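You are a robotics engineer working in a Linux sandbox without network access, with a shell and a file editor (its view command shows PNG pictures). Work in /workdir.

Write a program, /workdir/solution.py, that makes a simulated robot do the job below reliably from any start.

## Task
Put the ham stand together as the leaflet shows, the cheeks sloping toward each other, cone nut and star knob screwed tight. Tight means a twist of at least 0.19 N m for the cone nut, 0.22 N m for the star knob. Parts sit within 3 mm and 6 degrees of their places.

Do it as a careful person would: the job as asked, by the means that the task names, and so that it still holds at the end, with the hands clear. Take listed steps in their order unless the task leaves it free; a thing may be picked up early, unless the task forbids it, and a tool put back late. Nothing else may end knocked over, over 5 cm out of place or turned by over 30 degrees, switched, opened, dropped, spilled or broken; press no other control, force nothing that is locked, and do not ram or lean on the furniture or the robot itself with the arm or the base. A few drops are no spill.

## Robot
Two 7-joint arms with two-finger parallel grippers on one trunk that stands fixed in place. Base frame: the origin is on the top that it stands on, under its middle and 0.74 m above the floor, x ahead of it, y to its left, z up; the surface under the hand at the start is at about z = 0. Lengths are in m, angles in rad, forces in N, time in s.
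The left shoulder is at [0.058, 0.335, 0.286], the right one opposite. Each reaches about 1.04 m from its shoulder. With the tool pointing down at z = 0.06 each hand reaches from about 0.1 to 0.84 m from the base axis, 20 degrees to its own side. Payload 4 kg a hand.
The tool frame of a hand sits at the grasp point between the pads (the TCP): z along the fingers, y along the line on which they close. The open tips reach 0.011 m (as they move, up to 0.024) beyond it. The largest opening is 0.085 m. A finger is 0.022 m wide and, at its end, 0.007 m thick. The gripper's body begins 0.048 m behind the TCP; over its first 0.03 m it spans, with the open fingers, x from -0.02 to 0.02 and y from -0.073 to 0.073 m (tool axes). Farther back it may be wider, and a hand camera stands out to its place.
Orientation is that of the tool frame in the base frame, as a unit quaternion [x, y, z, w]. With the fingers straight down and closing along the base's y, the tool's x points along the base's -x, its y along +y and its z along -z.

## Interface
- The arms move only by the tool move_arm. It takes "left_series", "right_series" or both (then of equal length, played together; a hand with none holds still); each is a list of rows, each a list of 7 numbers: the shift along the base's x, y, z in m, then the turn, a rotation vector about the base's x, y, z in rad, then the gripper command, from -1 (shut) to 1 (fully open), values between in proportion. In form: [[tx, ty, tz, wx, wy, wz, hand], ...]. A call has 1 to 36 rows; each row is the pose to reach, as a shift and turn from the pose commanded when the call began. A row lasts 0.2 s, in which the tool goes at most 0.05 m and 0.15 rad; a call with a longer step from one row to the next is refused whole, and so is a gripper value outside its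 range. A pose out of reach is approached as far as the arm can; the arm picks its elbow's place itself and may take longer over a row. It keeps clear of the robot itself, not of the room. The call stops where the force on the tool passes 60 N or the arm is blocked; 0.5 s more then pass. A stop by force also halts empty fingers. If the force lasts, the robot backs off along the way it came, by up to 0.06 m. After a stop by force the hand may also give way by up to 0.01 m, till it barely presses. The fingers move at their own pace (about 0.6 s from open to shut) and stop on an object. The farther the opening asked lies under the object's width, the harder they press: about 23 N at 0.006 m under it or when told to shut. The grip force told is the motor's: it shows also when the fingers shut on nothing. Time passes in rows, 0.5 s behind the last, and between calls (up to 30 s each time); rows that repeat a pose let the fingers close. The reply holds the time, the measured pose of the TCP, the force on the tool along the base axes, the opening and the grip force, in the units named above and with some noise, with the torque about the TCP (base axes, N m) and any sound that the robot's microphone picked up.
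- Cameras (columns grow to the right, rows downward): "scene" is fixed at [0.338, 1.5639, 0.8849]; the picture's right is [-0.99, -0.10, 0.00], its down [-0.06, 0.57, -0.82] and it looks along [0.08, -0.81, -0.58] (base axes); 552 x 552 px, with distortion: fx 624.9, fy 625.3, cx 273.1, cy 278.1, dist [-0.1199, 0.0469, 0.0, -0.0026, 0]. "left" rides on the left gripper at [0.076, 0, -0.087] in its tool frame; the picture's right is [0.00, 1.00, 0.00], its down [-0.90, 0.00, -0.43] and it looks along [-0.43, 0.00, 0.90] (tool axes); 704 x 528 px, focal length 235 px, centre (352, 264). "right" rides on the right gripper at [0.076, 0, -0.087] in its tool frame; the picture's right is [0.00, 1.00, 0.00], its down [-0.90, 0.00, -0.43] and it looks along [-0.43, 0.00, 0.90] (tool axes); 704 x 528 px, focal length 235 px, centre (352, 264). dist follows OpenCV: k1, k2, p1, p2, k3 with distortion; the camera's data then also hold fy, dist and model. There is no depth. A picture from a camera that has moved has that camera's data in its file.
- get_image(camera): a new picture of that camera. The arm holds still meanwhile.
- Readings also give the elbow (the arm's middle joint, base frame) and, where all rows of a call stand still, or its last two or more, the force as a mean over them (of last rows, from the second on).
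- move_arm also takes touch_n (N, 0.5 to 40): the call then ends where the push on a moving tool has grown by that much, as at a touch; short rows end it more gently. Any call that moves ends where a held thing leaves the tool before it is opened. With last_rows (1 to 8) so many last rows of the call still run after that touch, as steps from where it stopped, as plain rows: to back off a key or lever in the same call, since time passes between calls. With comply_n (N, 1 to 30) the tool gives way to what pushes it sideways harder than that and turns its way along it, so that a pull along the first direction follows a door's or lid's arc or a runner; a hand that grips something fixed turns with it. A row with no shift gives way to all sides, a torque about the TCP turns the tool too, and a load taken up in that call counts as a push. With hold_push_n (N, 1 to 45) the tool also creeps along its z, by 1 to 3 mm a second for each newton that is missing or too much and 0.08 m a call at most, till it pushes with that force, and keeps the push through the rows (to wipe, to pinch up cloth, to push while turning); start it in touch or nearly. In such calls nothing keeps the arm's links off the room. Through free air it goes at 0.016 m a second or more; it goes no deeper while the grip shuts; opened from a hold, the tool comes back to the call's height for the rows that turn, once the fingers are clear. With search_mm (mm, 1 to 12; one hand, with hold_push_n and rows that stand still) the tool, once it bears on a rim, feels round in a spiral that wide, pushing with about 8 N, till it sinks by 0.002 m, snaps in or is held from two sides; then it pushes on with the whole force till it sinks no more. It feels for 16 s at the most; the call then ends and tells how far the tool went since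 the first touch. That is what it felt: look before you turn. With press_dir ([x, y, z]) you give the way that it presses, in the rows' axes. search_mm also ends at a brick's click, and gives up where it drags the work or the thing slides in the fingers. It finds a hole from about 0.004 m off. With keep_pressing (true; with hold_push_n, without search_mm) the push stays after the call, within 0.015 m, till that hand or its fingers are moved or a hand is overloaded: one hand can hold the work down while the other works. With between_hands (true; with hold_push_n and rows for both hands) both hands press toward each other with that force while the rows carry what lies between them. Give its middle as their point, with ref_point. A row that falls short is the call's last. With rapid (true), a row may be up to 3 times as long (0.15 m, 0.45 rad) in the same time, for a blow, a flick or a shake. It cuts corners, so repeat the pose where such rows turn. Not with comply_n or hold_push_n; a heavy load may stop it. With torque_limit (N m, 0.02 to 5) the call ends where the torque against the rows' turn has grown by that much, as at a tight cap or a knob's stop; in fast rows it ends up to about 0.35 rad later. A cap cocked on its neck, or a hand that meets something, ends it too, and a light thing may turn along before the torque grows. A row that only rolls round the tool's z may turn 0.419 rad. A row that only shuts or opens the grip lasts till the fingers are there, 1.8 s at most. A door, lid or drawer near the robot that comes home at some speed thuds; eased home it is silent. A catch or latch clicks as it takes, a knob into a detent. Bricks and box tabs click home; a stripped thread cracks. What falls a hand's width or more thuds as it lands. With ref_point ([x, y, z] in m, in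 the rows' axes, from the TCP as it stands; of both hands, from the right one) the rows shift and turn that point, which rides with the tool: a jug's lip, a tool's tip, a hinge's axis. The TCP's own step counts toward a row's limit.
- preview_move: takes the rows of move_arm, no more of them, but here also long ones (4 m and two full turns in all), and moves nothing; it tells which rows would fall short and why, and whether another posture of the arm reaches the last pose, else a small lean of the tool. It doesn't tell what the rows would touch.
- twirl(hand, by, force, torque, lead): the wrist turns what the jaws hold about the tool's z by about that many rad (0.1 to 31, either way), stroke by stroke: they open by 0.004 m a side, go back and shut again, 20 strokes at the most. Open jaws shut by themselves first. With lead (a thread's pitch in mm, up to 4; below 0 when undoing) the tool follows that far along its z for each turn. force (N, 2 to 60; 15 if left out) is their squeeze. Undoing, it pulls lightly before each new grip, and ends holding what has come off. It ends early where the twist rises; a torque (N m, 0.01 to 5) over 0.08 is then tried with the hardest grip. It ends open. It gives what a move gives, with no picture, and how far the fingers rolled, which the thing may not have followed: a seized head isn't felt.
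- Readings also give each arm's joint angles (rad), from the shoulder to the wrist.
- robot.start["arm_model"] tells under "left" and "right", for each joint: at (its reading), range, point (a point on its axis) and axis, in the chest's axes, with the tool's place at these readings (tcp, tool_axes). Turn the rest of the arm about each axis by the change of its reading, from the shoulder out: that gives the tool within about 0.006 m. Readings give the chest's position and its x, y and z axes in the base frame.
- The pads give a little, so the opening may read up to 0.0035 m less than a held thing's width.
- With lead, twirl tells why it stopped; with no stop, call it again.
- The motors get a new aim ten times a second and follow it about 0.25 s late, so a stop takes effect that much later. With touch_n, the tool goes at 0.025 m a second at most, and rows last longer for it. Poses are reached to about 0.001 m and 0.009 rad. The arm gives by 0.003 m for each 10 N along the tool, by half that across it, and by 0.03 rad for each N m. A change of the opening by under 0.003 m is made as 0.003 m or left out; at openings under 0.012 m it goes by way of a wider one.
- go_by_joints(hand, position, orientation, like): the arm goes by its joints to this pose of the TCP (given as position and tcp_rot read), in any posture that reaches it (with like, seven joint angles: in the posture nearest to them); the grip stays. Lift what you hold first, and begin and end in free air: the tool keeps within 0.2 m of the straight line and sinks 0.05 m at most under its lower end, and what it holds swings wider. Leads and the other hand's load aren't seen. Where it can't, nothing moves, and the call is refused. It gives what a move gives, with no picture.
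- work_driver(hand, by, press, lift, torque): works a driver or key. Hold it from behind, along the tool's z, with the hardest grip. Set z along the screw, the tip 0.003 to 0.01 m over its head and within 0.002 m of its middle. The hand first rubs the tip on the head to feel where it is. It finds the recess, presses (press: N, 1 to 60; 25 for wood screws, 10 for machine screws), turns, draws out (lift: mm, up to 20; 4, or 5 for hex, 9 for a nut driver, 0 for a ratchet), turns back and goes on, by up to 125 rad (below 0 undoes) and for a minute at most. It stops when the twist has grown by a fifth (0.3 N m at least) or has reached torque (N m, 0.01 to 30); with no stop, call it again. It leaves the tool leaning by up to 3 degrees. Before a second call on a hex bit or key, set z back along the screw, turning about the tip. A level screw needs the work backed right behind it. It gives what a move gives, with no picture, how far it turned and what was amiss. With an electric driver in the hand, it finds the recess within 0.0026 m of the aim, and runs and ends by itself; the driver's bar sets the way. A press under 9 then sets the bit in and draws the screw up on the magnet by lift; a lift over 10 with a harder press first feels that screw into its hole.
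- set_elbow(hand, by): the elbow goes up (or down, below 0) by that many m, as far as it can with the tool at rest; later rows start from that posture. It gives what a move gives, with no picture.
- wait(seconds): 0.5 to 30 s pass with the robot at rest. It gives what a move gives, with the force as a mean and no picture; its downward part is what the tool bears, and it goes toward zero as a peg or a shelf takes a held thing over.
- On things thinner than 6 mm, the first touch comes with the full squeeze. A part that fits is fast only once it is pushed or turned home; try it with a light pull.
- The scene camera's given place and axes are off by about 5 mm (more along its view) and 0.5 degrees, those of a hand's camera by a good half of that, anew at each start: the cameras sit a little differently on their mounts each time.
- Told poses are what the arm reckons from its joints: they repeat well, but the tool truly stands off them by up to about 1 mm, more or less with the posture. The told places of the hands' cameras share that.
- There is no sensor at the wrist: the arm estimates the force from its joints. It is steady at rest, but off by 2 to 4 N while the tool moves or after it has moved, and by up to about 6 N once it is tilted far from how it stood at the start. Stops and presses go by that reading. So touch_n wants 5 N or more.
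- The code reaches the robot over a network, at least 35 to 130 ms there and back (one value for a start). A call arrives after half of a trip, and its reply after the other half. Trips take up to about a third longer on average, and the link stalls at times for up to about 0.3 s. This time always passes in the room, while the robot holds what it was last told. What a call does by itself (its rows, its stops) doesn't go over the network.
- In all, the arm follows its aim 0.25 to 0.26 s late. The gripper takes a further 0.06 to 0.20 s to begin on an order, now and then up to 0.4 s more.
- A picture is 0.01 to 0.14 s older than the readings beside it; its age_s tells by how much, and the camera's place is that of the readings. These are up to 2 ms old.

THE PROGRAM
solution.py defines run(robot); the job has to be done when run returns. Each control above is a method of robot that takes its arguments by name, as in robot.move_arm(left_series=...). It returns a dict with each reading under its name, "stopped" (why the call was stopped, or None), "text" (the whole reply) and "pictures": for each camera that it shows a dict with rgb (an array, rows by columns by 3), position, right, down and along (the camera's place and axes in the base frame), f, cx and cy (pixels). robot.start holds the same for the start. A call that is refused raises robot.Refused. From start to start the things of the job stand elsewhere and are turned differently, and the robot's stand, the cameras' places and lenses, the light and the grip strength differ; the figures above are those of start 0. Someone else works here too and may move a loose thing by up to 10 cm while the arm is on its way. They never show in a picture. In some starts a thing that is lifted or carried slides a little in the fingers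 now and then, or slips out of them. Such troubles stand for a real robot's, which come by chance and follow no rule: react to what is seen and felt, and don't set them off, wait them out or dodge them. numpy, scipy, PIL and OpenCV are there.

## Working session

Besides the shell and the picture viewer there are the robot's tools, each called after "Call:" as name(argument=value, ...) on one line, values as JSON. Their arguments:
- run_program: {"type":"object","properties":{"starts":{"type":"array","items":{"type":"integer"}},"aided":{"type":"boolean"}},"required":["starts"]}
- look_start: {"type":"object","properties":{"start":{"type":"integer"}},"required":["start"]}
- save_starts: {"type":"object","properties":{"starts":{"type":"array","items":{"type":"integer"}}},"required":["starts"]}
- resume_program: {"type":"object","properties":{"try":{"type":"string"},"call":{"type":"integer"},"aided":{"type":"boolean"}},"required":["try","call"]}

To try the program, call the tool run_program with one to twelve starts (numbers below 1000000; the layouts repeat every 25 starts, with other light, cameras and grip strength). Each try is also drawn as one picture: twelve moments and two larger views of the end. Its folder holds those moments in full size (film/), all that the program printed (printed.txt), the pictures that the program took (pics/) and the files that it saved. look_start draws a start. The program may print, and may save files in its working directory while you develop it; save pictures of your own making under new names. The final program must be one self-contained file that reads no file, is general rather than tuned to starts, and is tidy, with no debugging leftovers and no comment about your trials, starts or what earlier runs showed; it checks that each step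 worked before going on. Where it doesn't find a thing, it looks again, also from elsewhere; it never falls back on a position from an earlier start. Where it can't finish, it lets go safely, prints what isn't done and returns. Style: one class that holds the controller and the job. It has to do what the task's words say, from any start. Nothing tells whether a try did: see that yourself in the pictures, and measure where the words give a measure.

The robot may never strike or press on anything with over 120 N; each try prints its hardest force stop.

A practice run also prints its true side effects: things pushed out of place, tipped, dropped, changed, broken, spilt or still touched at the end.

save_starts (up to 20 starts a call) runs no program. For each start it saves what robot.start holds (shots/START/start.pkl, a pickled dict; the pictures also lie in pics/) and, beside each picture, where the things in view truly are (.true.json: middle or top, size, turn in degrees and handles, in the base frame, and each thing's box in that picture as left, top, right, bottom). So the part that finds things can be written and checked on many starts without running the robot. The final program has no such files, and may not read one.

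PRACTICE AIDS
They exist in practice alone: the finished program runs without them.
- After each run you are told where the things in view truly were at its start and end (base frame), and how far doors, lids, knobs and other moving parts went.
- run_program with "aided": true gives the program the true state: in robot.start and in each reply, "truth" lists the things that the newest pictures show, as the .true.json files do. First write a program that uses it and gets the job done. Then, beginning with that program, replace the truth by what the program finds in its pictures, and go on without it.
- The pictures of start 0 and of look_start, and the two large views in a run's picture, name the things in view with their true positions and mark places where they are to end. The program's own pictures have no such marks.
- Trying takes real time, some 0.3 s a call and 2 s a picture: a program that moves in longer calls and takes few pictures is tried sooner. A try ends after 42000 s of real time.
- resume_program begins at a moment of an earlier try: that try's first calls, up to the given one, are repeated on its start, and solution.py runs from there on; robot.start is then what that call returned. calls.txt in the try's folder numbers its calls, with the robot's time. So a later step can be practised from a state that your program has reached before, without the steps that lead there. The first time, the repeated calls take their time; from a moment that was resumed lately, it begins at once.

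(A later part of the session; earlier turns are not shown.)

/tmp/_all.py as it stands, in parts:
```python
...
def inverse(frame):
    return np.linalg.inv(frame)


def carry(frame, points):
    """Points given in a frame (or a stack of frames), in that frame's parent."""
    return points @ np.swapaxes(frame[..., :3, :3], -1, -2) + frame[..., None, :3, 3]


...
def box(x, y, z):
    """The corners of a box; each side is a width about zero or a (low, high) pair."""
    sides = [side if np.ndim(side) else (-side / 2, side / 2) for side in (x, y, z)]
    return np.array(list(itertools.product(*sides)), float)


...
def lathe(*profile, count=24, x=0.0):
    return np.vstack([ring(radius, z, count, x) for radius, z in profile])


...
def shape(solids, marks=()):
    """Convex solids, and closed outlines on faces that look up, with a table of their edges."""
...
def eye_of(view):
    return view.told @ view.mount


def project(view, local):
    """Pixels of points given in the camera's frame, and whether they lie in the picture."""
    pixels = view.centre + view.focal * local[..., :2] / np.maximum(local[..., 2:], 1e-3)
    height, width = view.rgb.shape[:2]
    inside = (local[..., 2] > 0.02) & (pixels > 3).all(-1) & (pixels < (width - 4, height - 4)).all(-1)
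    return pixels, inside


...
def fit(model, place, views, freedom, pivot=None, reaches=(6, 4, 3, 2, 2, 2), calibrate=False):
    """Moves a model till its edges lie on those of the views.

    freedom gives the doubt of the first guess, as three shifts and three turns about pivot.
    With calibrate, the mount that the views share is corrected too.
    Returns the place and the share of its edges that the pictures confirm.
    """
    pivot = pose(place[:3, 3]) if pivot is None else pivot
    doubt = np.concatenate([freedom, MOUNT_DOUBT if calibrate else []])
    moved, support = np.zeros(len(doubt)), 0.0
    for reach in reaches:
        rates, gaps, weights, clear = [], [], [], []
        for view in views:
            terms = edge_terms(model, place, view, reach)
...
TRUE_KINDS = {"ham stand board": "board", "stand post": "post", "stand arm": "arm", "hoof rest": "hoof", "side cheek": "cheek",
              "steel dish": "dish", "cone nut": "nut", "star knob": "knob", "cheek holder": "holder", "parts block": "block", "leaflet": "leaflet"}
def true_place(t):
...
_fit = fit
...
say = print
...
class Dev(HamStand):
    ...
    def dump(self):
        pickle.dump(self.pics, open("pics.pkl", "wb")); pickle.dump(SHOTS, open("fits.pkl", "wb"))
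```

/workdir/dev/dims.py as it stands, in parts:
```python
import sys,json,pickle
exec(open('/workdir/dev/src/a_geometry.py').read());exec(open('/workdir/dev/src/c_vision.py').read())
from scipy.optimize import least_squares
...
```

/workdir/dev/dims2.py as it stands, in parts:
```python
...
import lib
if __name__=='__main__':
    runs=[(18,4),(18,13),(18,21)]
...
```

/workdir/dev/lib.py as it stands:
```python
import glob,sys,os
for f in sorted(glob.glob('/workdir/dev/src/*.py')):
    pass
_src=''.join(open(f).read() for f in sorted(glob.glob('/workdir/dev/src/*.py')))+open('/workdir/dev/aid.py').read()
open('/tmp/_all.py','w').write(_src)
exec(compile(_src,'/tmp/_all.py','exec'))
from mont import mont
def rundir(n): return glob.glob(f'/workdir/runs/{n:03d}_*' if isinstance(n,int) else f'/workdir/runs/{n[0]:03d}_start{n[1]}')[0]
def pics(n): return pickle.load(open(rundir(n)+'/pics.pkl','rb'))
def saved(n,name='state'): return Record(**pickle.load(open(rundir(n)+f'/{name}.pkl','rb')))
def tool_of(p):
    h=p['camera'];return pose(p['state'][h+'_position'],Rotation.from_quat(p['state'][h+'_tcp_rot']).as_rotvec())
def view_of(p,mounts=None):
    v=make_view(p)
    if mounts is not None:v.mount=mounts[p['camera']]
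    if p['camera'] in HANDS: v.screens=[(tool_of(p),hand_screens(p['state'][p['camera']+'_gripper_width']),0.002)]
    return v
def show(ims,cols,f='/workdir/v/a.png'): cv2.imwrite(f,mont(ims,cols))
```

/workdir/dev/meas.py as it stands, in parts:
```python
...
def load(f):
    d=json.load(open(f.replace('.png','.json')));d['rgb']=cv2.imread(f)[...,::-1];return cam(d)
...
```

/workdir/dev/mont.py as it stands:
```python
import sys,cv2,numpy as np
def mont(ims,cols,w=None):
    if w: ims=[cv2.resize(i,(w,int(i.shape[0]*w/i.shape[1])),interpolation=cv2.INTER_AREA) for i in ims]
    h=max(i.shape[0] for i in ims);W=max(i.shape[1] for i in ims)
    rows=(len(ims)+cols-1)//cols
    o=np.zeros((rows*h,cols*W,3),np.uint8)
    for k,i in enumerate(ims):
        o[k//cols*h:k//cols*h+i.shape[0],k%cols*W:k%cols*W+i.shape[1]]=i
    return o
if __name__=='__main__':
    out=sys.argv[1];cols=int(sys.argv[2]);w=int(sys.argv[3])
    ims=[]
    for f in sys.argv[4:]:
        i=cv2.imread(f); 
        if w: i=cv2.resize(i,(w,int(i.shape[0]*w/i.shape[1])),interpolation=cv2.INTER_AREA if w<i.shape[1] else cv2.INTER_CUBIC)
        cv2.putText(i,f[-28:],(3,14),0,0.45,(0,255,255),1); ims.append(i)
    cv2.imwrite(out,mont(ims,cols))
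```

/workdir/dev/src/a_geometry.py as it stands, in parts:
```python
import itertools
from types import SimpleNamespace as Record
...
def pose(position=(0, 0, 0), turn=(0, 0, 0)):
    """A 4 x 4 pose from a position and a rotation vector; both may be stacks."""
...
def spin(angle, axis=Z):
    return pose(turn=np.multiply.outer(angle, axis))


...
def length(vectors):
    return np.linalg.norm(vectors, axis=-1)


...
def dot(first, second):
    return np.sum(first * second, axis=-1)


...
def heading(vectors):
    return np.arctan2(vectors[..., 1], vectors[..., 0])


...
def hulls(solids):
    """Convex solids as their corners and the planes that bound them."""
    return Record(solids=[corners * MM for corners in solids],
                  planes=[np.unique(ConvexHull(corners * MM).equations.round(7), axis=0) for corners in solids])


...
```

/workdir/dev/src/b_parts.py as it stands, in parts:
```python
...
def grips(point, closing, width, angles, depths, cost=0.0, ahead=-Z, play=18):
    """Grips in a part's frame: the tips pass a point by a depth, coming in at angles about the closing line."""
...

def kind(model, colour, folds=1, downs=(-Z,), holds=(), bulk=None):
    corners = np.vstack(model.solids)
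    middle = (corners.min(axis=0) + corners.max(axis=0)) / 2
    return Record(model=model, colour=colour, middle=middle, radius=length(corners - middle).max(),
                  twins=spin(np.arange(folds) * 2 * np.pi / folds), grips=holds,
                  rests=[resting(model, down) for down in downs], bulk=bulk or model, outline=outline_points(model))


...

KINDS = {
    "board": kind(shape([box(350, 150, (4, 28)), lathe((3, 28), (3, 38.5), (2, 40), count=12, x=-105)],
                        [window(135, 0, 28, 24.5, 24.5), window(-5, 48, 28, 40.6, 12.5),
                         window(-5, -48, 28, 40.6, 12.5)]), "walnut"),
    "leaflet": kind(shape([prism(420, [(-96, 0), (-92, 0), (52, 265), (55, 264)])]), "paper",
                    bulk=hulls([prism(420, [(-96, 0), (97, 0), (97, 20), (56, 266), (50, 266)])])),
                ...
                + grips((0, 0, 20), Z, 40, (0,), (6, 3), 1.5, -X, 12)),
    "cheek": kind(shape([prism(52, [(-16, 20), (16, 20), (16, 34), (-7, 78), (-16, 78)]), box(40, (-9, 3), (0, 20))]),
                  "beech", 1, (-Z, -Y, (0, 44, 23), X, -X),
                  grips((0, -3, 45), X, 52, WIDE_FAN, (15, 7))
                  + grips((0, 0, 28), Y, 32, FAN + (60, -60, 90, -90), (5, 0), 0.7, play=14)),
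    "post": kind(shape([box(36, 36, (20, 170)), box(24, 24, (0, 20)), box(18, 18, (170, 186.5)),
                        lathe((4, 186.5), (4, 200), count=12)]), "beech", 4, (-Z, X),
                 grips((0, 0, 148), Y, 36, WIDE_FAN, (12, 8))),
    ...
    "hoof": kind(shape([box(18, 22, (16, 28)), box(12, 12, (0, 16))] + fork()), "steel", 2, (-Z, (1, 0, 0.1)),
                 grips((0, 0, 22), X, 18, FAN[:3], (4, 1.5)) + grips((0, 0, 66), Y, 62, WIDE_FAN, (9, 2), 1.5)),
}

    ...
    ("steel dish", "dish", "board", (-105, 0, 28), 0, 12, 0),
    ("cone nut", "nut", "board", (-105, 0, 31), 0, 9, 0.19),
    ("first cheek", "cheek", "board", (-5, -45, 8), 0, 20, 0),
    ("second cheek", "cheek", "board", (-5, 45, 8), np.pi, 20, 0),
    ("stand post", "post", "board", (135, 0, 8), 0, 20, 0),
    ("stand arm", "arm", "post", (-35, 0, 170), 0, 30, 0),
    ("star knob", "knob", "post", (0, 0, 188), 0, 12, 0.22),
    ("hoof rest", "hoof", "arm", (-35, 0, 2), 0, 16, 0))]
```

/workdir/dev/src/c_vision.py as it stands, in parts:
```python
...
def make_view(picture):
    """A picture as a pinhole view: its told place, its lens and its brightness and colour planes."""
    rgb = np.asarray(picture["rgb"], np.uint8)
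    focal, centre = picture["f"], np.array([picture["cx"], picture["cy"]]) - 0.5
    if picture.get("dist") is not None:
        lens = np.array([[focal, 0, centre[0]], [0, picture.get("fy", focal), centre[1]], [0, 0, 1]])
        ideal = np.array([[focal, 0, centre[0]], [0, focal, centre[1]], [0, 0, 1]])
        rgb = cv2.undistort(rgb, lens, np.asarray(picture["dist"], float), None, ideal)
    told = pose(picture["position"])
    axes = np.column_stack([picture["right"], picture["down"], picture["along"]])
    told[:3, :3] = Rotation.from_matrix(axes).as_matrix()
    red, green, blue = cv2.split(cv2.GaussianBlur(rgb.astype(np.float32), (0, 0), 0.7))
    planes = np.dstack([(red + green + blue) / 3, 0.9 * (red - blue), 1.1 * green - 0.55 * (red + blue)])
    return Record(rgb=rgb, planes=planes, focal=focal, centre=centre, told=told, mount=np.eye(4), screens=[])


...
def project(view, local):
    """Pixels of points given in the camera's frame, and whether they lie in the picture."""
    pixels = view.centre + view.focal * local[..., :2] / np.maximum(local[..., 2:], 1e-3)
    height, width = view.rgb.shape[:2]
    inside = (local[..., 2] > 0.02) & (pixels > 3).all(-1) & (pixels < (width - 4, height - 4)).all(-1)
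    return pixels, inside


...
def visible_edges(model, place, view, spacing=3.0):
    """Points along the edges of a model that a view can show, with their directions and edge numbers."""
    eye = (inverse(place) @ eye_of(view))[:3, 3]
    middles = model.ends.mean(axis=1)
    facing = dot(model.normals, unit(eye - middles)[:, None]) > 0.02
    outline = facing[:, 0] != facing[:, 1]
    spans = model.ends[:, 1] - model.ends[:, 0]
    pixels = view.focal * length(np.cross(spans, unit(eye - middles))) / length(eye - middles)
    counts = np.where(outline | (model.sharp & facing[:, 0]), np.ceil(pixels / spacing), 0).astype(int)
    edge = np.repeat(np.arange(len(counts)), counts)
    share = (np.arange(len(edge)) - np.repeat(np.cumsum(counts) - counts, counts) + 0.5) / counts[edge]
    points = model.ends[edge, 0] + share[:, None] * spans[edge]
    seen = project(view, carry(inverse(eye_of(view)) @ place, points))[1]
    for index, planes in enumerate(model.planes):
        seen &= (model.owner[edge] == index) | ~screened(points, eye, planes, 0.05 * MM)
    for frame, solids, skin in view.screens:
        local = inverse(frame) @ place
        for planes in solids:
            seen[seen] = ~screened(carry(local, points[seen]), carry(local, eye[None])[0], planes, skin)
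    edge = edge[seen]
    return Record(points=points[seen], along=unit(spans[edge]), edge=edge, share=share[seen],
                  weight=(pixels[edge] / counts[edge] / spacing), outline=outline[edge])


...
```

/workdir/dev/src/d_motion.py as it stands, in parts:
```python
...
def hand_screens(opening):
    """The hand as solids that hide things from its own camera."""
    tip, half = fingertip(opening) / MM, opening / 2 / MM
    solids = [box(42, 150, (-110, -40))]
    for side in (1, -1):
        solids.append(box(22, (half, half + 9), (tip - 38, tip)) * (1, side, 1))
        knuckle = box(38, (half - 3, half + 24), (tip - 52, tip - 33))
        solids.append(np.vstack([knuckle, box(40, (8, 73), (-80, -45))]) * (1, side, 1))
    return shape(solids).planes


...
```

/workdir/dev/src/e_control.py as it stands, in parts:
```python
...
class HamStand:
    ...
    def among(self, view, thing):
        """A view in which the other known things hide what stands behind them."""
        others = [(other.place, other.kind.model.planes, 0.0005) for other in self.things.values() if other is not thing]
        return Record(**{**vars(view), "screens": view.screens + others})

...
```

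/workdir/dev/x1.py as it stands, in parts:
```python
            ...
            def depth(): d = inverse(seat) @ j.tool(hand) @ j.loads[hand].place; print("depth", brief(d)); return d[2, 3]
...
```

View /workdir/v/a.png

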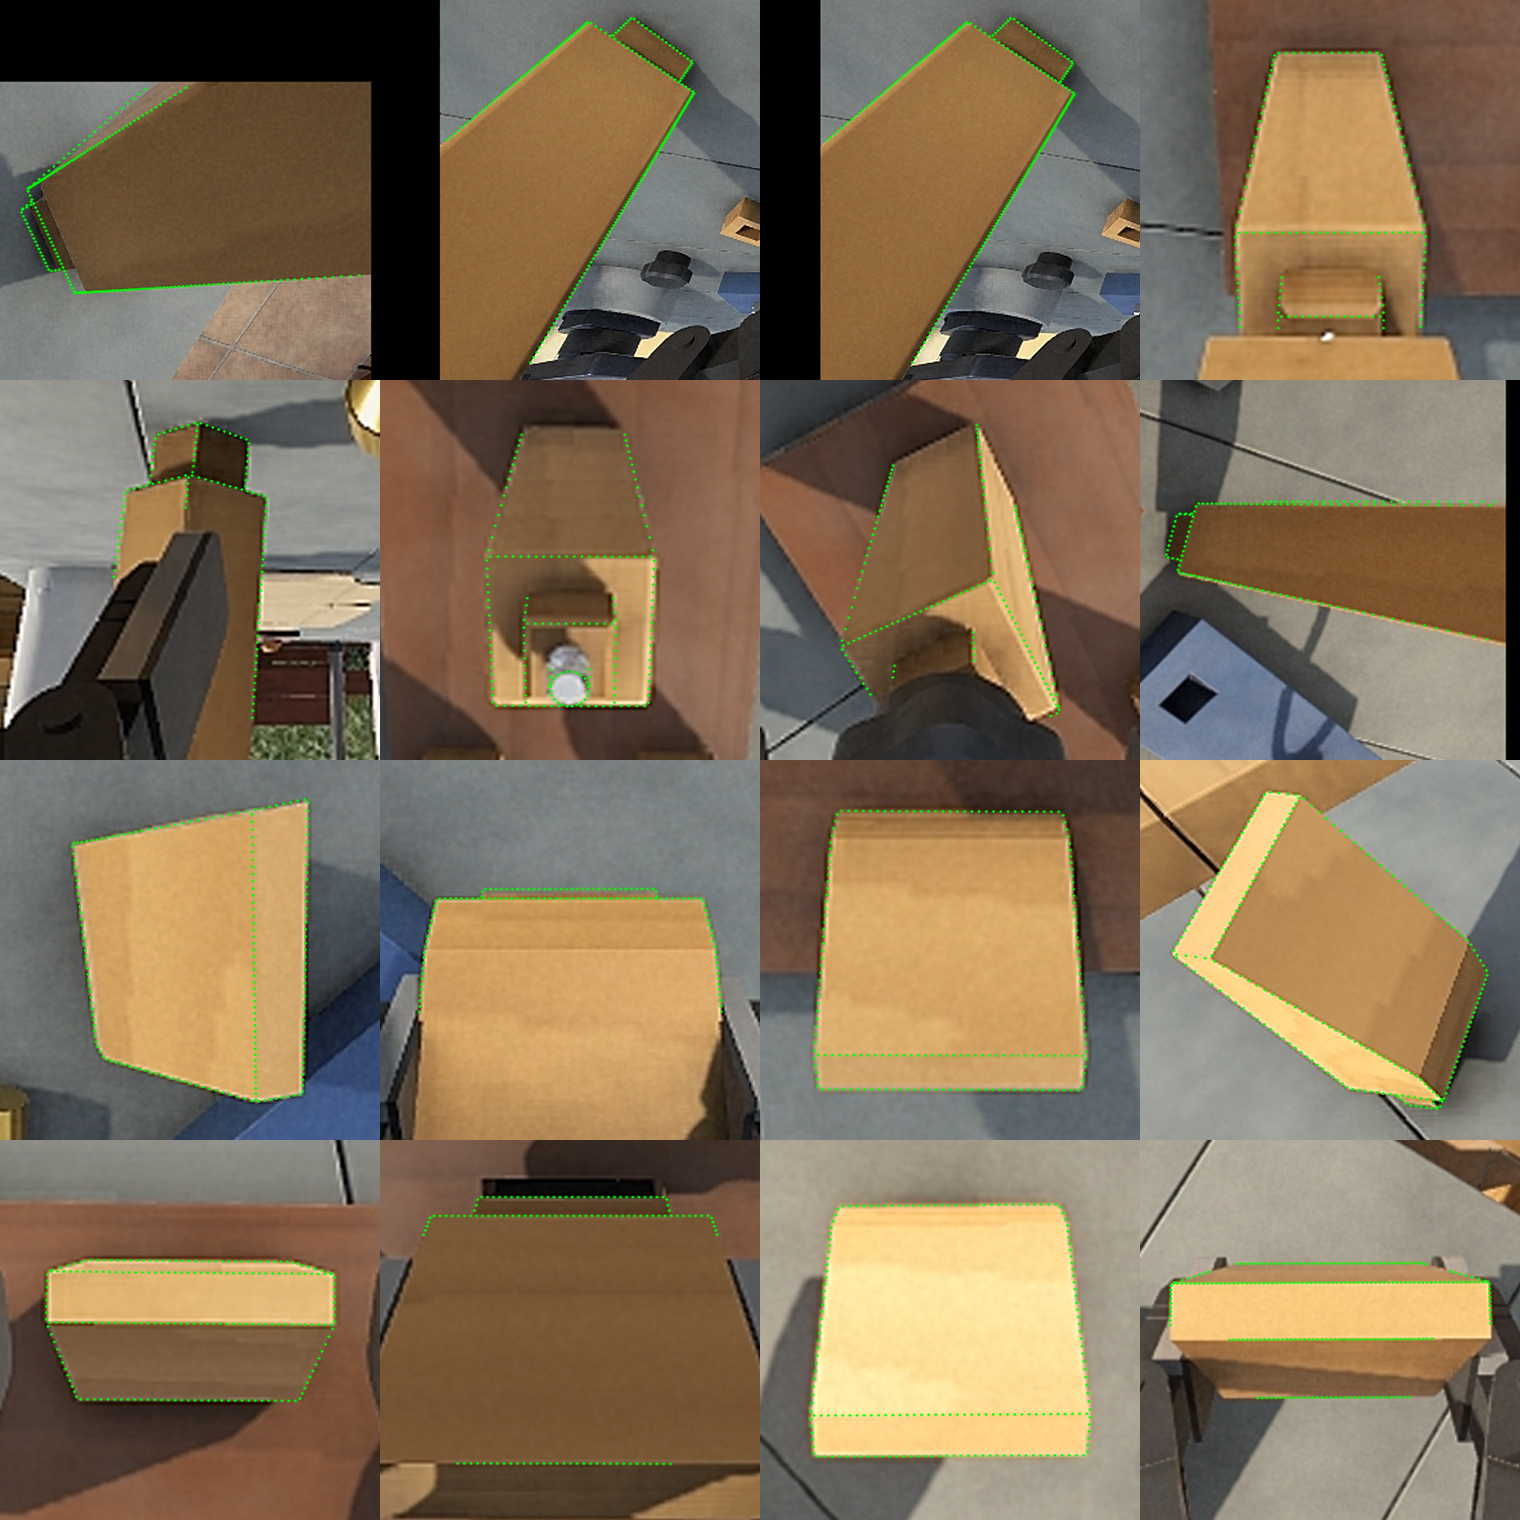

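```bash
cd /workdir && python3 - <<'E'
p='dev/src/b_parts.py';s=open(p).read()
s=s.replace("box(40, (-9, 3), (0, 20))","box(40, (-10, 2), (0, 20))").replace("grips((0, -3, 45)","grips((0, -4, 45)")
s=s.replace("box(36, 36, (20, 170)), box(24, 24, (0, 20)), box(18, 18, (170, 186.5))","box(36, 36, (22, 172)), box(24, 24, (0, 22)), box(18, 18, (172, 189))").replace("lathe((4, 186.5), (4, 200)","lathe((4, 189), (4, 200)")
s=s.replace("(-5, -45, 8)","(-5, -44, 8)").replace("(-5, 45, 8)","(-5, 44, 8)").replace('(135, 0, 8), 0, 20','(135, 0, 6), 0, 22').replace("(-35, 0, 170), 0, 30","(-35, 0, 172), 0, 28").replace("(0, 0, 188), 0, 12","(0, 0, 190), 0, 10")
open(p,'w').write(s)
E
cat > dev/col.py <<'E'
import sys;sys.path.insert(0,'/workdir/dev')
from lib import *
import lib
def depth_of(view,solids):
    """solids: list of (frame, model)"""
    h,w=view.rgb.shape[:2];depth=np.full((h,w),np.inf,np.float32);owner=np.full((h,w),-1)
    for n,(frame,model) in enumerate(solids):
        local=inverse(eye_of(view))@frame
        for corners,planes in zip(model.solids,model.planes):
            c=carry(local,corners)
            if c[:,2].max()<.02: continue
            px=project(view,c)[0];lo=np.maximum(px.min(0).astype(int),0);hi=np.minimum(px.max(0).astype(int)+2,(w,h))
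            if (hi<=lo).any():continue
            u,v=np.meshgrid(np.arange(lo[0],hi[0]),np.arange(lo[1],hi[1]))
            rays=np.dstack([(u-view.centre[0])/view.focal,(v-view.centre[1])/view.focal,np.ones(u.shape)])
            pl=planes@inverse(local);rate=rays@pl[:,:3].T;t=-pl[:,3]/np.where(abs(rate)<1e-9,1e-9,rate)
            a=np.where(rate<0,t,0).max(-1);b=np.where(rate>=0,t,9).min(-1);hit=(a<b)&(a<depth[v,u])
            depth[v[hit],u[hit]]=a[hit];owner[v[hit],u[hit]]=n
    return depth,owner
def tones(view):
    rgb=cv2.GaussianBlur(view.rgb.astype(np.float32),(0,0),1.0);l=np.log(rgb+6)
    t=np.dstack([l[...,0]-l[...,2],l[...,1]-(l[...,0]+l[...,2])/2,l.mean(-1)])
    grey=(abs(t[...,0])<.3)&(abs(t[...,1])<.08)&(t[...,2]>4.3)&(t[...,2]<5.4)
    return t-np.median(t[grey],axis=0),np.median(t[grey],axis=0)
if __name__=='__main__':
    S={}
    allp=[p for s in(50,53,57,61,65,69,72,74) for p in pics((17,s))]+[p for s in (4,13,21) for p in pics((18,s))[:40:3]]
    from truth import load
    for s in range(25):
        T,st=load(s);allp+=[dict(p,camera=c,truth=T,state=st) for c,p in st['pictures'].items()]
    refs=[]
    for p in allp:
        v=view_of(p);T=[t for t in p['truth'] if t['name'] in TRUE_KINDS and (t['tilt']<3 or t['name']=='cone nut')]
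        sol=[(true_place(t),KINDS[TRUE_KINDS[t['name']]].model) for t in T]
        d,o=depth_of(v,sol);t,ref=tones(v);refs.append(ref)
        if p['camera']!='scene':o[300:]=-2
        for n,x in enumerate(T):
            k=TRUE_KINDS[x['name']];m=cv2.erode((o==n).astype(np.uint8),np.ones((9,9) if k not in('hoof','nut') else (5,5),np.uint8))>0
            if m.sum()>8:
                q=t[m];S.setdefault(k if k in('dish','hoof') else KINDS[k].colour,[]).append(q[np.random.randint(len(q),size=60)])
        near=cv2.dilate((o>=0).astype(np.uint8),np.ones((41,41),np.uint8))>0;m=near&~(cv2.dilate((o!=-1).astype(np.uint8),np.ones((11,11),np.uint8))>0)
        if m.any():q=t[m];S.setdefault('table',[]).append(q[np.random.randint(len(q),size=100)])
    say(np.percentile(refs,[0,10,50,90,100],axis=0))
    ims=[]
    for k,q in S.items():
        q=np.vstack(q);say(k,len(q),np.percentile(q,[5,25,50,75,95],axis=0).T.round(2).tolist())
        for ax,(lo,hi) in((1,(-.3,.5)),(2,(-2,1.2))):
            H=np.histogram2d(q[:,ax],q[:,0],bins=(60,80),range=((lo,hi),(-1.4,2.2)))[0][::-1];im=cv2.applyColorMap((255*np.sqrt(H/H.max())).astype(np.uint8),cv2.COLORMAP_INFERNO);im=cv2.resize(im,None,fx=3,fy=3,interpolation=0)
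            cv2.line(im,(int(1.4/3.6*240),0),(int(1.4/3.6*240),180),(90,90,90));y=int(hi/(hi-lo)*180);cv2.line(im,(0,y),(240,y),(90,90,90));cv2.rectangle(im,(0,0),(239,179),(255,255,255));cv2.putText(im,k,(3,14),0,.5,(255,255,255));ims.append(im)
    show(ims,6);pickle.dump(S,open('/tmp/colours.pkl','wb'))
E
rm -f v/a.png; python3 dev/col.py
```

```text
[[-0.1349 -0.0353  4.6415]
 [-0.0493 -0.0027  4.8133]
 [ 0.0247  0.0182  4.9624]
 [ 0.1157  0.0304  5.1135]
 [ 0.1543  0.0412  5.2475]]
walnut 10140 [[0.25, 0.47, 0.54, 0.61, 0.73], [-0.08, -0.07, -0.06, -0.05, -0.03], [-0.92, -0.39, -0.32, -0.25, -0.03]]
beech 25980 [[0.31, 0.56, 0.66, 0.73, 0.81], [0.01, 0.05, 0.07, 0.09, 0.12], [-0.77, -0.36, -0.05, 0.16, 0.27]]
dish 6780 [[-0.14, -0.11, -0.07, -0.04, 0.04], [-0.03, -0.03, -0.02, -0.01, 0.0], [-0.08, 0.21, 0.33, 0.42, 0.57]]
brass 6900 [[0.02, 0.44, 0.63, 0.74, 0.92], [0.01, 0.11, 0.17, 0.2, 0.23], [-0.75, -0.39, -0.1, 0.08, 0.33]]
blue 11220 [[-0.69, -0.63, -0.58, -0.52, -0.35], [-0.09, -0.07, -0.06, -0.06, -0.04], [-1.32, -0.5, -0.27, -0.22, -0.08]]
paper 7560 [[-0.07, 0.01, 0.06, 0.1, 0.21], [-0.04, -0.01, 0.0, 0.01, 0.01], [-0.64, -0.25, 0.15, 0.36, 0.44]]
table 18900 [[-0.16, -0.05, -0.01, 0.01, 0.38], [-0.02, -0.0, 0.0, 0.01, 0.01], [-0.7, -0.21, -0.04, 0.03, 0.17]]
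hoof 4440 [[-0.55, -0.37, -0.18, -0.1, -0.05], [-0.08, -0.06, -0.04, -0.03, -0.01], [-0.78, -0.42, -0.19, 0.05, 0.33]]
black 5460 [[-0.16, -0.11, -0.09, -0.03, 0.01], [-0.05, -0.04, -0.03, -0.02, -0.0], [-1.35, -0.69, -0.53, -0.44, 0.37]]
```

View /workdir/v/a.png

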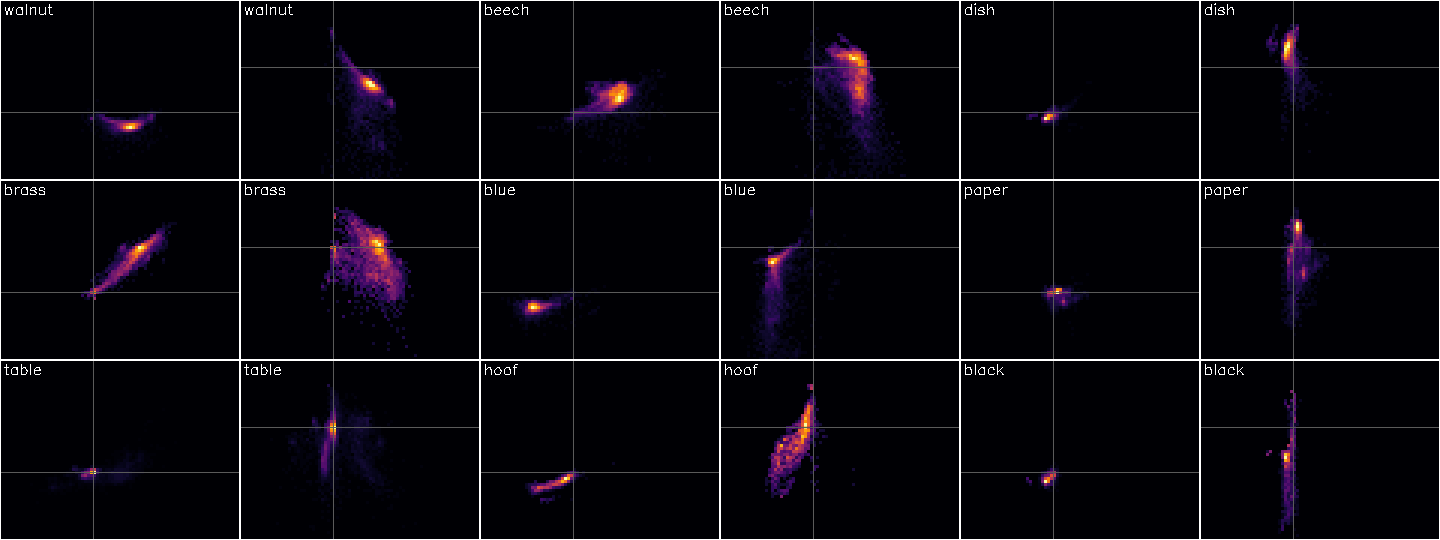

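```bash
cd /workdir && python3 - <<'E'
p='dev/src/c_vision.py';s=open(p).read()
s=s.replace('''    return Record(rgb=rgb, planes=planes, focal=focal, centre=centre, told=told, mount=np.eye(4), screens=[])''',
'''    return Record(rgb=rgb, planes=planes, size=np.array(rgb.shape[1::-1]), focal=focal, centre=centre, told=told,
                  mount=np.eye(4), screens=[], cues={})''')
s=s.replace('''    height, width = view.rgb.shape[:2]
    inside = (local[..., 2] > 0.02) & (pixels > 3).all(-1) & (pixels < (width - 4, height - 4)).all(-1)
    return pixels, inside''','''    across, down = pixels[..., 0], pixels[..., 1]
    inside = (across > 3) & (across < view.size[0] - 4) & (down > 3) & (down < view.size[1] - 4)
    return pixels, inside & (local[..., 2] > 0.02)''')
s=s.replace('''    for frame, solids, skin in view.screens:
        local = inverse(frame) @ place
        for planes in solids:''','''    for frame, screen, skin in view.screens:
        local = inverse(frame) @ place
        for planes in screen.planes:''')
open(p,'w').write(s)
p='dev/src/d_motion.py';s=open(p).read()
s=s.replace("    return shape(solids).planes","    return hulls(solids)")
open(p,'w').write(s)
p='dev/src/e_control.py';s=open(p).read()
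s=s.replace("other.kind.model.planes, 0.0005","other.kind.model, 0.0005")
open(p,'w').write(s)
E
cat > dev/src/c_visionb.py <<'E'


# ---------------------------------------------------------------- searching

# Each material's warmth, greenness and lightness, as logarithms against the table's, and their spreads.
MATERIALS = {
    "table": ((-0.01, 0.0, -0.02), (0.05, 0.011, 0.13)),
    "shade": ((-0.11, -0.003, -0.45), (0.07, 0.012, 0.3)),
    "walnut": ((0.53, -0.06, -0.35), (0.17, 0.02, 0.35)),
    "beech": ((0.63, 0.07, -0.1), (0.18, 0.035, 0.45)),
    "brass": ((0.62, 0.18, -0.1), (0.22, 0.045, 0.45)),
    "blue": ((-0.56, -0.065, -0.4), (0.13, 0.025, 0.5)),
    "paper": ((0.06, 0.005, 0.3), (0.07, 0.015, 0.18)),
    "steel": ((-0.09, -0.022, 0.25), (0.08, 0.015, 0.25)),
    "black": ((-0.08, -0.027, -0.7), (0.07, 0.017, 0.35)),
}
SLANTS = 12


def read_cues(view):
    """Notes how much each pixel looks like each material, and how far it is from an edge of each slant."""
    red, green, blue = cv2.split(np.log(cv2.GaussianBlur(view.rgb.astype(np.float32), (0, 0), 1.0) + 6))
    tones = np.dstack([red - blue, green - (red + blue) / 2, (red + green + blue) / 3])
    grey = (np.abs(tones - (0.02, 0.015, 4.9)) < (0.3, 0.07, 0.55)).all(axis=2)
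    tones -= np.median(tones[grey], axis=0) if grey.any() else (0.02, 0.015, 4.9)
    fits = {name: (1 + (((tones - np.float32(mean)) / np.float32(spread)) ** 2).sum(axis=2) / 6) ** -4
            for name, (mean, spread) in MATERIALS.items()}
    total = sum(fits.values()) + 0.01
    view.cues.update({name: each / total for name, each in fits.items()})

    across, down = (cv2.Sobel(view.planes, -1, *axis) / (4 * view.planes[..., :1] + 160) for axis in ((1, 0), (0, 1)))
    slant = np.arctan2(2 * dot(across, down), dot(across, across) - dot(down, down)) / 2
    slope = 1000 * np.sqrt(dot(across, across) + dot(down, down))
    edges = cv2.Canny(np.int16(slope * np.cos(slant)), np.int16(slope * np.sin(slant)), 35, 60, L2gradient=True) > 0
    alike = [edges & (np.cos(2 * (slant - index * np.pi / SLANTS)) > np.cos(0.62)) for index in range(SLANTS)]
    view.cues["edges"] = np.float16([cv2.distanceTransform(np.uint8(~each), cv2.DIST_L2, 3).clip(0, 99) for each in alike])


def rays_of(view, across, down):
    return np.stack([across - view.centre[0], down - view.centre[1], np.full(across.shape, view.focal)], -1) / view.focal


def depth_map(view):
    """For every second pixel, the depth of the nearest among the view's screens."""
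    depth = np.full(view.size[::-1] // 2, np.inf, np.float32)
    for frame, screen, skin in view.screens:
        local = inverse(eye_of(view)) @ frame
        for corners, planes in zip(screen.solids, screen.planes):
            corners, planes = carry(local, corners), np.float32(planes @ inverse(local))
            pixels = project(view, corners)[0] / 2
            low, high = (np.clip(end, 0, view.size // 2).astype(int) for end in (pixels.min(0) - 3, pixels.max(0) + 4))
            if corners[:, 2].max() > 0.02:
                rates = np.float32(rays_of(view, *2 * np.mgrid[low[1]:high[1], low[0]:high[0]][::-1])) @ planes[:, :3].T
                crossing = (skin - planes[:, 3]) / np.where(rates == 0, 1e-9, rates)
                enters, leaves = np.where(rates < 0, crossing, 0).max(-1), np.where(rates >= 0, crossing, 9).min(-1)
                patch = depth[low[1]:high[1], low[0]:high[0]]
                np.minimum(patch, np.where(enters < leaves, enters, np.inf), out=patch)
    return depth


@functools.cache
def aspects(name):
    """How a kind of thing looks from all sides: points on its edges, on its faces and just beside its outline."""
    kind, chance = KINDS[name], np.random.default_rng(0)
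    heights, angles = np.linspace(-0.993, 0.993, 150), 2.4 * np.arange(150)
    sides = np.column_stack([np.sqrt(1 - heights ** 2) * np.cos(angles), np.sqrt(1 - heights ** 2) * np.sin(angles), heights])
    distance, found = 0.25 + kind.radius, []
    for side in sides:
        eye = pose(kind.middle + distance * side, Rotation.align_vectors([-side], [Z])[0].as_rotvec())
        view = Record(told=eye, mount=np.eye(4), size=np.array([160, 160]), centre=np.array([80, 80]), screens=[],
                      focal=60 * 0.25 / kind.radius)
        edges = visible_edges(kind.model, np.eye(4), view, 1.5)
        weights = np.cumsum(edges.weight * (1 + edges.outline))
        chosen = chance.permutation(np.searchsorted(weights, (np.arange(64) + 0.5) / 64 * weights[-1]))
        view.screens = [(np.eye(4), kind.model, 0)]
        depth = depth_map(view).clip(0, 9)
        margin = np.ones((2 * int(2 + 0.05 / kind.radius) + 1,) * 2)
        wider, widest = cv2.erode(depth, np.ones((3, 3))), cv2.erode(depth, margin)
        patches = []
        for mask in (depth < 9, (widest < 9) & (wider == 9)):
            rows, columns = np.argwhere(mask)[chance.permutation(np.linspace(0, mask.sum() - 1, 32).astype(int))].T
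            reach = np.where(depth < 9, depth, widest)[rows, columns, None]
            patches.append(carry(eye, rays_of(view, 2 * columns, 2 * rows) * reach))
        found.append((edges.points[chosen], edges.along[chosen], *patches))
    edges, along, within, beside = map(np.float32, zip(*found))
    return Record(sides=np.float32(sides), edges=edges, along=along, within=within, beside=beside)


def probe(view, local):
    """The pixels of points in the camera's frame, and whether the view shows them."""
    pixels, inside = project(view, local)
    columns, rows = np.moveaxis(np.where(inside[..., None], pixels + 0.5, 0).astype(np.intp), -1, 0)
    return rows, columns, inside & (local[..., 2] < view.depth[rows // 2, columns // 2] - 0.002)


def likeness(kind, places, views, blur, count=64):
    """How well a thing at each of these places agrees with the views: near 1 if wholly, near 0 if by chance."""
    looks = aspects(kind.name)
    sums, weights = np.zeros((2, 3, len(places)))
    for view in views:
        frames = np.float32(inverse(eye_of(view)) @ places)
        middles = carry(frames, np.float32([kind.middle]))[:, 0]
        scale = view.focal / np.maximum(middles[:, 2], 0.05)
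        near = (np.abs(project(view, middles)[0] - view.centre) < view.centre + (scale * kind.radius)[:, None]).all(1)
        frames, scale = frames[near], scale[near]
        side = np.argmin(np.einsum("ni,nij->nj", middles[near], frames[:, :3, :3]) @ looks.sides.T, axis=1)

        local = carry(frames, looks.edges[side, :count])
        along = looks.along[side, :count] @ np.swapaxes(frames[:, :3, :3], 1, 2)
        along = along[..., :2] * local[..., 2:] - local[..., :2] * along[..., 2:]
        slants = np.rint(heading(along) * (SLANTS / np.pi) + SLANTS // 2).astype(np.intp) % SLANTS
        rows, columns, shown = probe(view, local)
        gaps = np.float32(view.cues["edges"][slants, rows, columns]) / np.float32(1 + blur * scale[:, None])
        findings = [(1 / (1 + gaps ** 2), shown)]
        for points in (looks.within, looks.beside):
            rows, columns, shown = probe(view, carry(frames, points[side, :count // 2]))
            findings.append((view.cues[kind.colour][rows, columns], shown))
        for index, (values, shown) in enumerate(findings):
            sums[index, near] += (values * shown).mean(axis=1) * scale
            weights[index, near] += shown.mean(axis=1) * scale
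    edges, within, beside = sums / (weights + 150)
    return 0.6 * edges + 0.4 * (within - 0.6 * beside)


def distinct(kind, places, scores, count):
    """The best places, leaving out those that lie close to a better one."""
    order = np.argsort(-scores)[:60 * count]
    corners = np.vstack([kind.middle, kind.middle + 0.6 * kind.radius * (np.eye(3) if len(kind.twins) < 6 else Z)])
    marks, chosen = carry(places[order], corners), []
    while len(order) and len(chosen) < count:
        chosen.append(order[0])
        far = length(marks - marks[0]).max(axis=1) > 0.35 * kind.radius
        order, marks = order[far], marks[far]
    return places[chosen]


def climb(kind, places, views, freedom, chance):
    """Lets the most promising guesses grope their way to the best agreement. Returns a few, the best one first.

    freedom weighs the shifts along and the turns about the base's axes by which they may move.
    """
    size = 0.004 + 0.1 * min(kind.radius, 0.12)
    places = distinct(kind, places, likeness(kind, places, views, size, 32), 60)
    for stage in range(12):
        blur = size * 0.8 ** stage
        steps = chance.normal(size=(20, len(places), 6)) * blur * np.repeat([1, 1.6 / kind.radius], 3) * freedom
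        steps *= chance.uniform(size=steps.shape) < np.linspace(0, 1, 20)[:, None, None] ** 0.5
        middles = carry(places, kind.middle[None])[:, 0]
        tried = pose(middles + steps[..., :3], steps[..., 3:]) @ pose(-middles) @ places
        scores = likeness(kind, tried.reshape(-1, 4, 4), views, 0.7 * blur).reshape(20, -1)
        places = distinct(kind, tried[scores.argmax(axis=0), np.arange(len(places))], scores.max(axis=0),
                          max(4, int(60 * 0.75 ** stage)))
    return places
E
sed -i 's/^import itertools/import functools\nimport itertools/' dev/src/a_geometry.py
python3 - <<'E'
import re
p='/workdir/dev/src/b_parts.py';s=open(p).read()
s=s.replace('def kind(model, colour','def kind(name, model, colour').replace("return Record(model=model, colour=colour,","return Record(name=name, model=model, colour=colour,")
s=re.sub(r'    "(\w+)": kind\(',r'    kind("\1", ',s).replace('KINDS = {\n','KINDS = {each.name: each for each in (\n').replace('''(9, 2), 1.5)),
}''','''(9, 2), 1.5)),
)}''')
open(p,'w').write(s)
E
cat > dev/det1.py <<'E'
import sys;sys.path.insert(0,'/workdir/dev')
from lib import *
import lib
def err(kind,a,b):
    e=[length(carry(a@t,kind.outline)-carry(b,kind.outline)).mean() for t in kind.twins];return min(e)*1000
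def lay(kind,spots,chance,rests):
    r=np.array(kind.rests)[chance.choice(rests,len(spots))]
    return pose(spots)@spin(chance.uniform(0,2*np.pi,len(spots)))@r
def among(v,things,name):
    w=Record(**{**vars(v),'screens':v.screens+[(p,k.model,.0005) for n,(k,p) in things.items() if n!=name]})
    if not v.cues: read_cues(v)
    w.depth=depth_map(w);return w
def seek(kind,V,centre,radius,chance,z=0,rests=(0,)):
    n=30000;a=chance.uniform(0,2*np.pi,n);r=radius*np.sqrt(chance.uniform(size=n))
    spots=np.column_stack([centre[0]+r*np.cos(a),centre[1]+r*np.sin(a),np.full(n,z)])
    size=0.004+0.1*min(kind.radius,.12)
    sc=likeness(kind,lay(kind,spots,chance,rests),V,2*size,12)
    spots=np.repeat(spots[np.argsort(-sc)[:500]],16,0);spots[:,:2]+=chance.normal(size=(len(spots),2))*size
    P=climb(kind,lay(kind,spots,chance,rests),V,np.array([1,1,0,0,0,1]),chance)
    F=[lib._fit(kind.model,p,V,(.004,.004,.002,.005,.005,.05)) for p in P]
    L=likeness(kind,np.array([f[0] for f in F]),V,.0005)
    return sorted(zip(L,[f[1] for f in F],[f[0] for f in F]),key=lambda x:-x[0])
if __name__=='__main__':
  t=time.time()
  for k in KINDS: aspects(k)
  say('aspects',time.time()-t)
  for s in map(int,sys.argv[1:]):
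    P=pics((17,s));V=[view_of(p) for p in P];M={c:np.eye(4) for c in('left','right','scene')}
    for v,p in zip(V,P):v.mount=M[p['camera']]
    T={}
    for p in P:
        for t in p['truth']:
            if t['name'] in TRUE_KINDS:T[(TRUE_KINDS[t['name']],tuple(t['centre']))]=true_place(t)
    things={};chance=np.random.default_rng(0);say('start',s)
    for name in ['board0','board','leaflet','block','holder','post','arm','cheek','cheek2','dish','nut','knob','hoof']:
        t0=time.time();k=KINDS[name.strip('02')];name=name.strip('0') 
        first=name=='board' and 'board' not in things
        W=[among(v,things,name) for v in (V[:3] if first else V[3:])]
        c=(.4,0) if first else things['board'][1][:2,3]
        R=seek(k,W,c,.8 if first else .65,chance,.01 if name=='hoof' else 0,(1,) if name=='nut' else (0,))
        things[name]=(k,R[0][2])
        if name=='board' and not first:
            things[name]=(k,lib._fit(k.model,R[0][2],W[:5],(.01,.01,.001,0,0,.05),reaches=(10,8,6,4,3,2,2,2),calibrate=True)[0])
        E=lambda p:min([err(k,p,q) for (n,_),q in T.items() if n==k.name]+[999])
        say(f'  {name:8}',' | '.join(f'{l:.2f} {su:.2f} e{E(p):.0f}' for l,su,p in R),f'{time.time()-t0:.1f}s', '' if E(R[0][2])<8 else '<<<<<<')
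E
export OMP_NUM_THREADS=1 OPENBLAS_NUM_THREADS=1; python3 dev/det1.py 50 > /tmp/o1 2>&1 & python3 dev/det1.py 53 > /tmp/o2 2>&1; wait; cat /tmp/o1 /tmp/o2
```

```text
aspects 2.347083568572998
start 50
  board    0.68 0.67 e3 | 0.67 0.60 e258 | 0.43 0.38 e266 | 0.40 0.43 e217 1.2s 
  board    0.72 0.62 e258 | 0.71 0.70 e4 | 0.43 0.36 e91 | 0.37 0.34 e279 2.6s <<<<<<
  leaflet  0.58 0.63 e4 | 0.35 0.42 e106 | 0.35 0.30 e221 | 0.35 0.45 e121 1.3s 
  block    0.57 0.67 e4 | 0.55 0.65 e151 | 0.48 0.44 e624 | 0.43 0.41 e586 1.2s 
  holder   0.75 0.82 e5 | 0.73 0.82 e5 | 0.18 0.39 e590 1.2s 
  post     0.63 0.62 e4 | 0.60 0.62 e4 | 0.60 0.63 e4 | 0.59 0.62 e4 1.1s 
  arm      0.69 0.80 e4 | 0.67 0.67 e80 | 0.35 0.30 e620 | 0.33 0.31 e604 1.1s 
  cheek    0.54 0.65 e5 | 0.37 0.42 e44 | 0.31 0.50 e20 | 0.18 0.30 e636 1.0s 
  cheek2   0.45 0.50 e5 | 0.26 0.00 e5 | 0.25 0.41 e634 | 0.14 0.31 e636 1.0s 
  dish     0.53 0.64 e5 | 0.33 0.24 e557 | 0.24 0.23 e859 | 0.23 0.20 e739 1.1s 
  nut      0.52 0.66 e4 | 0.42 0.52 e26 | 0.36 0.45 e19 | 0.34 0.47 e20 1.1s 
  knob     0.43 0.62 e3 | 0.32 0.53 e416 | 0.26 0.54 e399 | 0.24 0.54 e385 1.1s 
  hoof     0.40 0.70 e3 | 0.39 0.71 e3 | 0.24 0.18 e292 | 0.23 0.18 e307 1.3s 
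aspects 2.337967872619629
start 53
  board    0.69 0.64 e5 | 0.67 0.57 e258 | 0.46 0.38 e271 | 0.40 0.36 e117 1.2s 
  board    0.71 0.65 e3 | 0.69 0.58 e258 | 0.39 0.35 e127 | 0.39 0.33 e286 2.6s 
  leaflet  0.65 0.70 e3 | 0.45 0.44 e107 | 0.31 0.29 e105 | 0.31 0.27 e215 1.3s 
  block    0.72 0.88 e4 | 0.71 0.83 e151 | 0.46 0.32 e576 | 0.43 0.29 e616 1.2s 
  holder   0.71 0.72 e4 | 0.70 0.72 e4 | 0.35 0.44 e575 | 0.34 0.44 e575 1.2s 
  post     0.61 0.68 e4 | 0.60 0.69 e4 | 0.60 0.68 e4 | 0.58 0.69 e4 1.2s 
  arm      0.60 0.69 e80 | 0.60 0.79 e5 | 0.38 0.29 e903 | 0.36 0.28 e904 1.1s <<<<<<
  cheek    0.62 0.78 e3 | 0.59 0.66 e4 | 0.36 0.45 e46 | 0.36 0.33 e43 1.1s 
  cheek2   0.59 0.66 e4 | 0.47 0.85 e5 | 0.34 0.34 e381 | 0.32 0.30 e70 1.1s 
  dish     0.58 0.68 e5 | 0.25 0.49 e106 | 0.20 0.22 e794 | 0.19 0.55 e378 1.1s 
  nut      0.54 0.53 e3 | 0.44 0.42 e26 | 0.41 0.45 e26 | 0.37 0.42 e20 1.1s 
  knob     0.45 0.70 e4 | 0.35 0.52 e444 | 0.35 0.49 e449 | 0.30 0.40 e586 1.1s 
  hoof     0.46 0.73 e3 | 0.43 0.73 e3 | 0.28 0.38 e17 | 0.27 0.26 e424 1.2s 
```

```bash
cd /workdir && grep -B1 "left the fingers" runs/018_start21/log.txt | grep -v "^--" | cut -c1-170; rm -f v/a.png; python3 - <<'E'
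import sys,re;sys.path.insert(0,'dev')
from lib import *
ims=[]
for s in (13,21):
    L=open(f'runs/018_start{s}/log.txt').read().split('\n');S=pickle.load(open(f'runs/018_start{s}/fits.pkl','rb'))
    for i,l in enumerate(L):
        if 'left the fingers' in l:
            n=int(re.search(r'fit#(\d+)',L[i-1]).group(1));ims+=[S[n-1],S[n]]
show(ims,4)
E
```

```text
     fit#10 nut 0.06 [ 0.4402 -0.1496  0.0427] z[-0.     1.     0.001] yaw -167.30 d [ 0.4  0.1 -0.4] [ 0.1 -0.2  0. ]
TROUBLE the thing has left the fingers
     fit#13 nut 0.25 [ 0.6031 -0.2071  0.0769] z[-0.006 -0.048  0.999] yaw -91.08 d [ 0.4  4.8 -0.3] [ 2.9 -0.2 -0.1]
TROUBLE the thing has left the fingers
     fit#22 cheek 0.36 [ 0.5564 -0.4663  0.0425] z[-0.008 -0.002  1.   ] yaw 11.02 d [ 0.7  0.4 -2.7] [-0.1 -0.3 -0. ]
TROUBLE the thing has left the fingers
     fit#72 hoof 0.26 [ 0.2711 -0.056   0.0555] z[-0.022  0.037  0.999] yaw 118.07 d [ 1.5 -1.8  1.3] [-2.3 -1.3  0.1]
TROUBLE the thing has left the fingers
```

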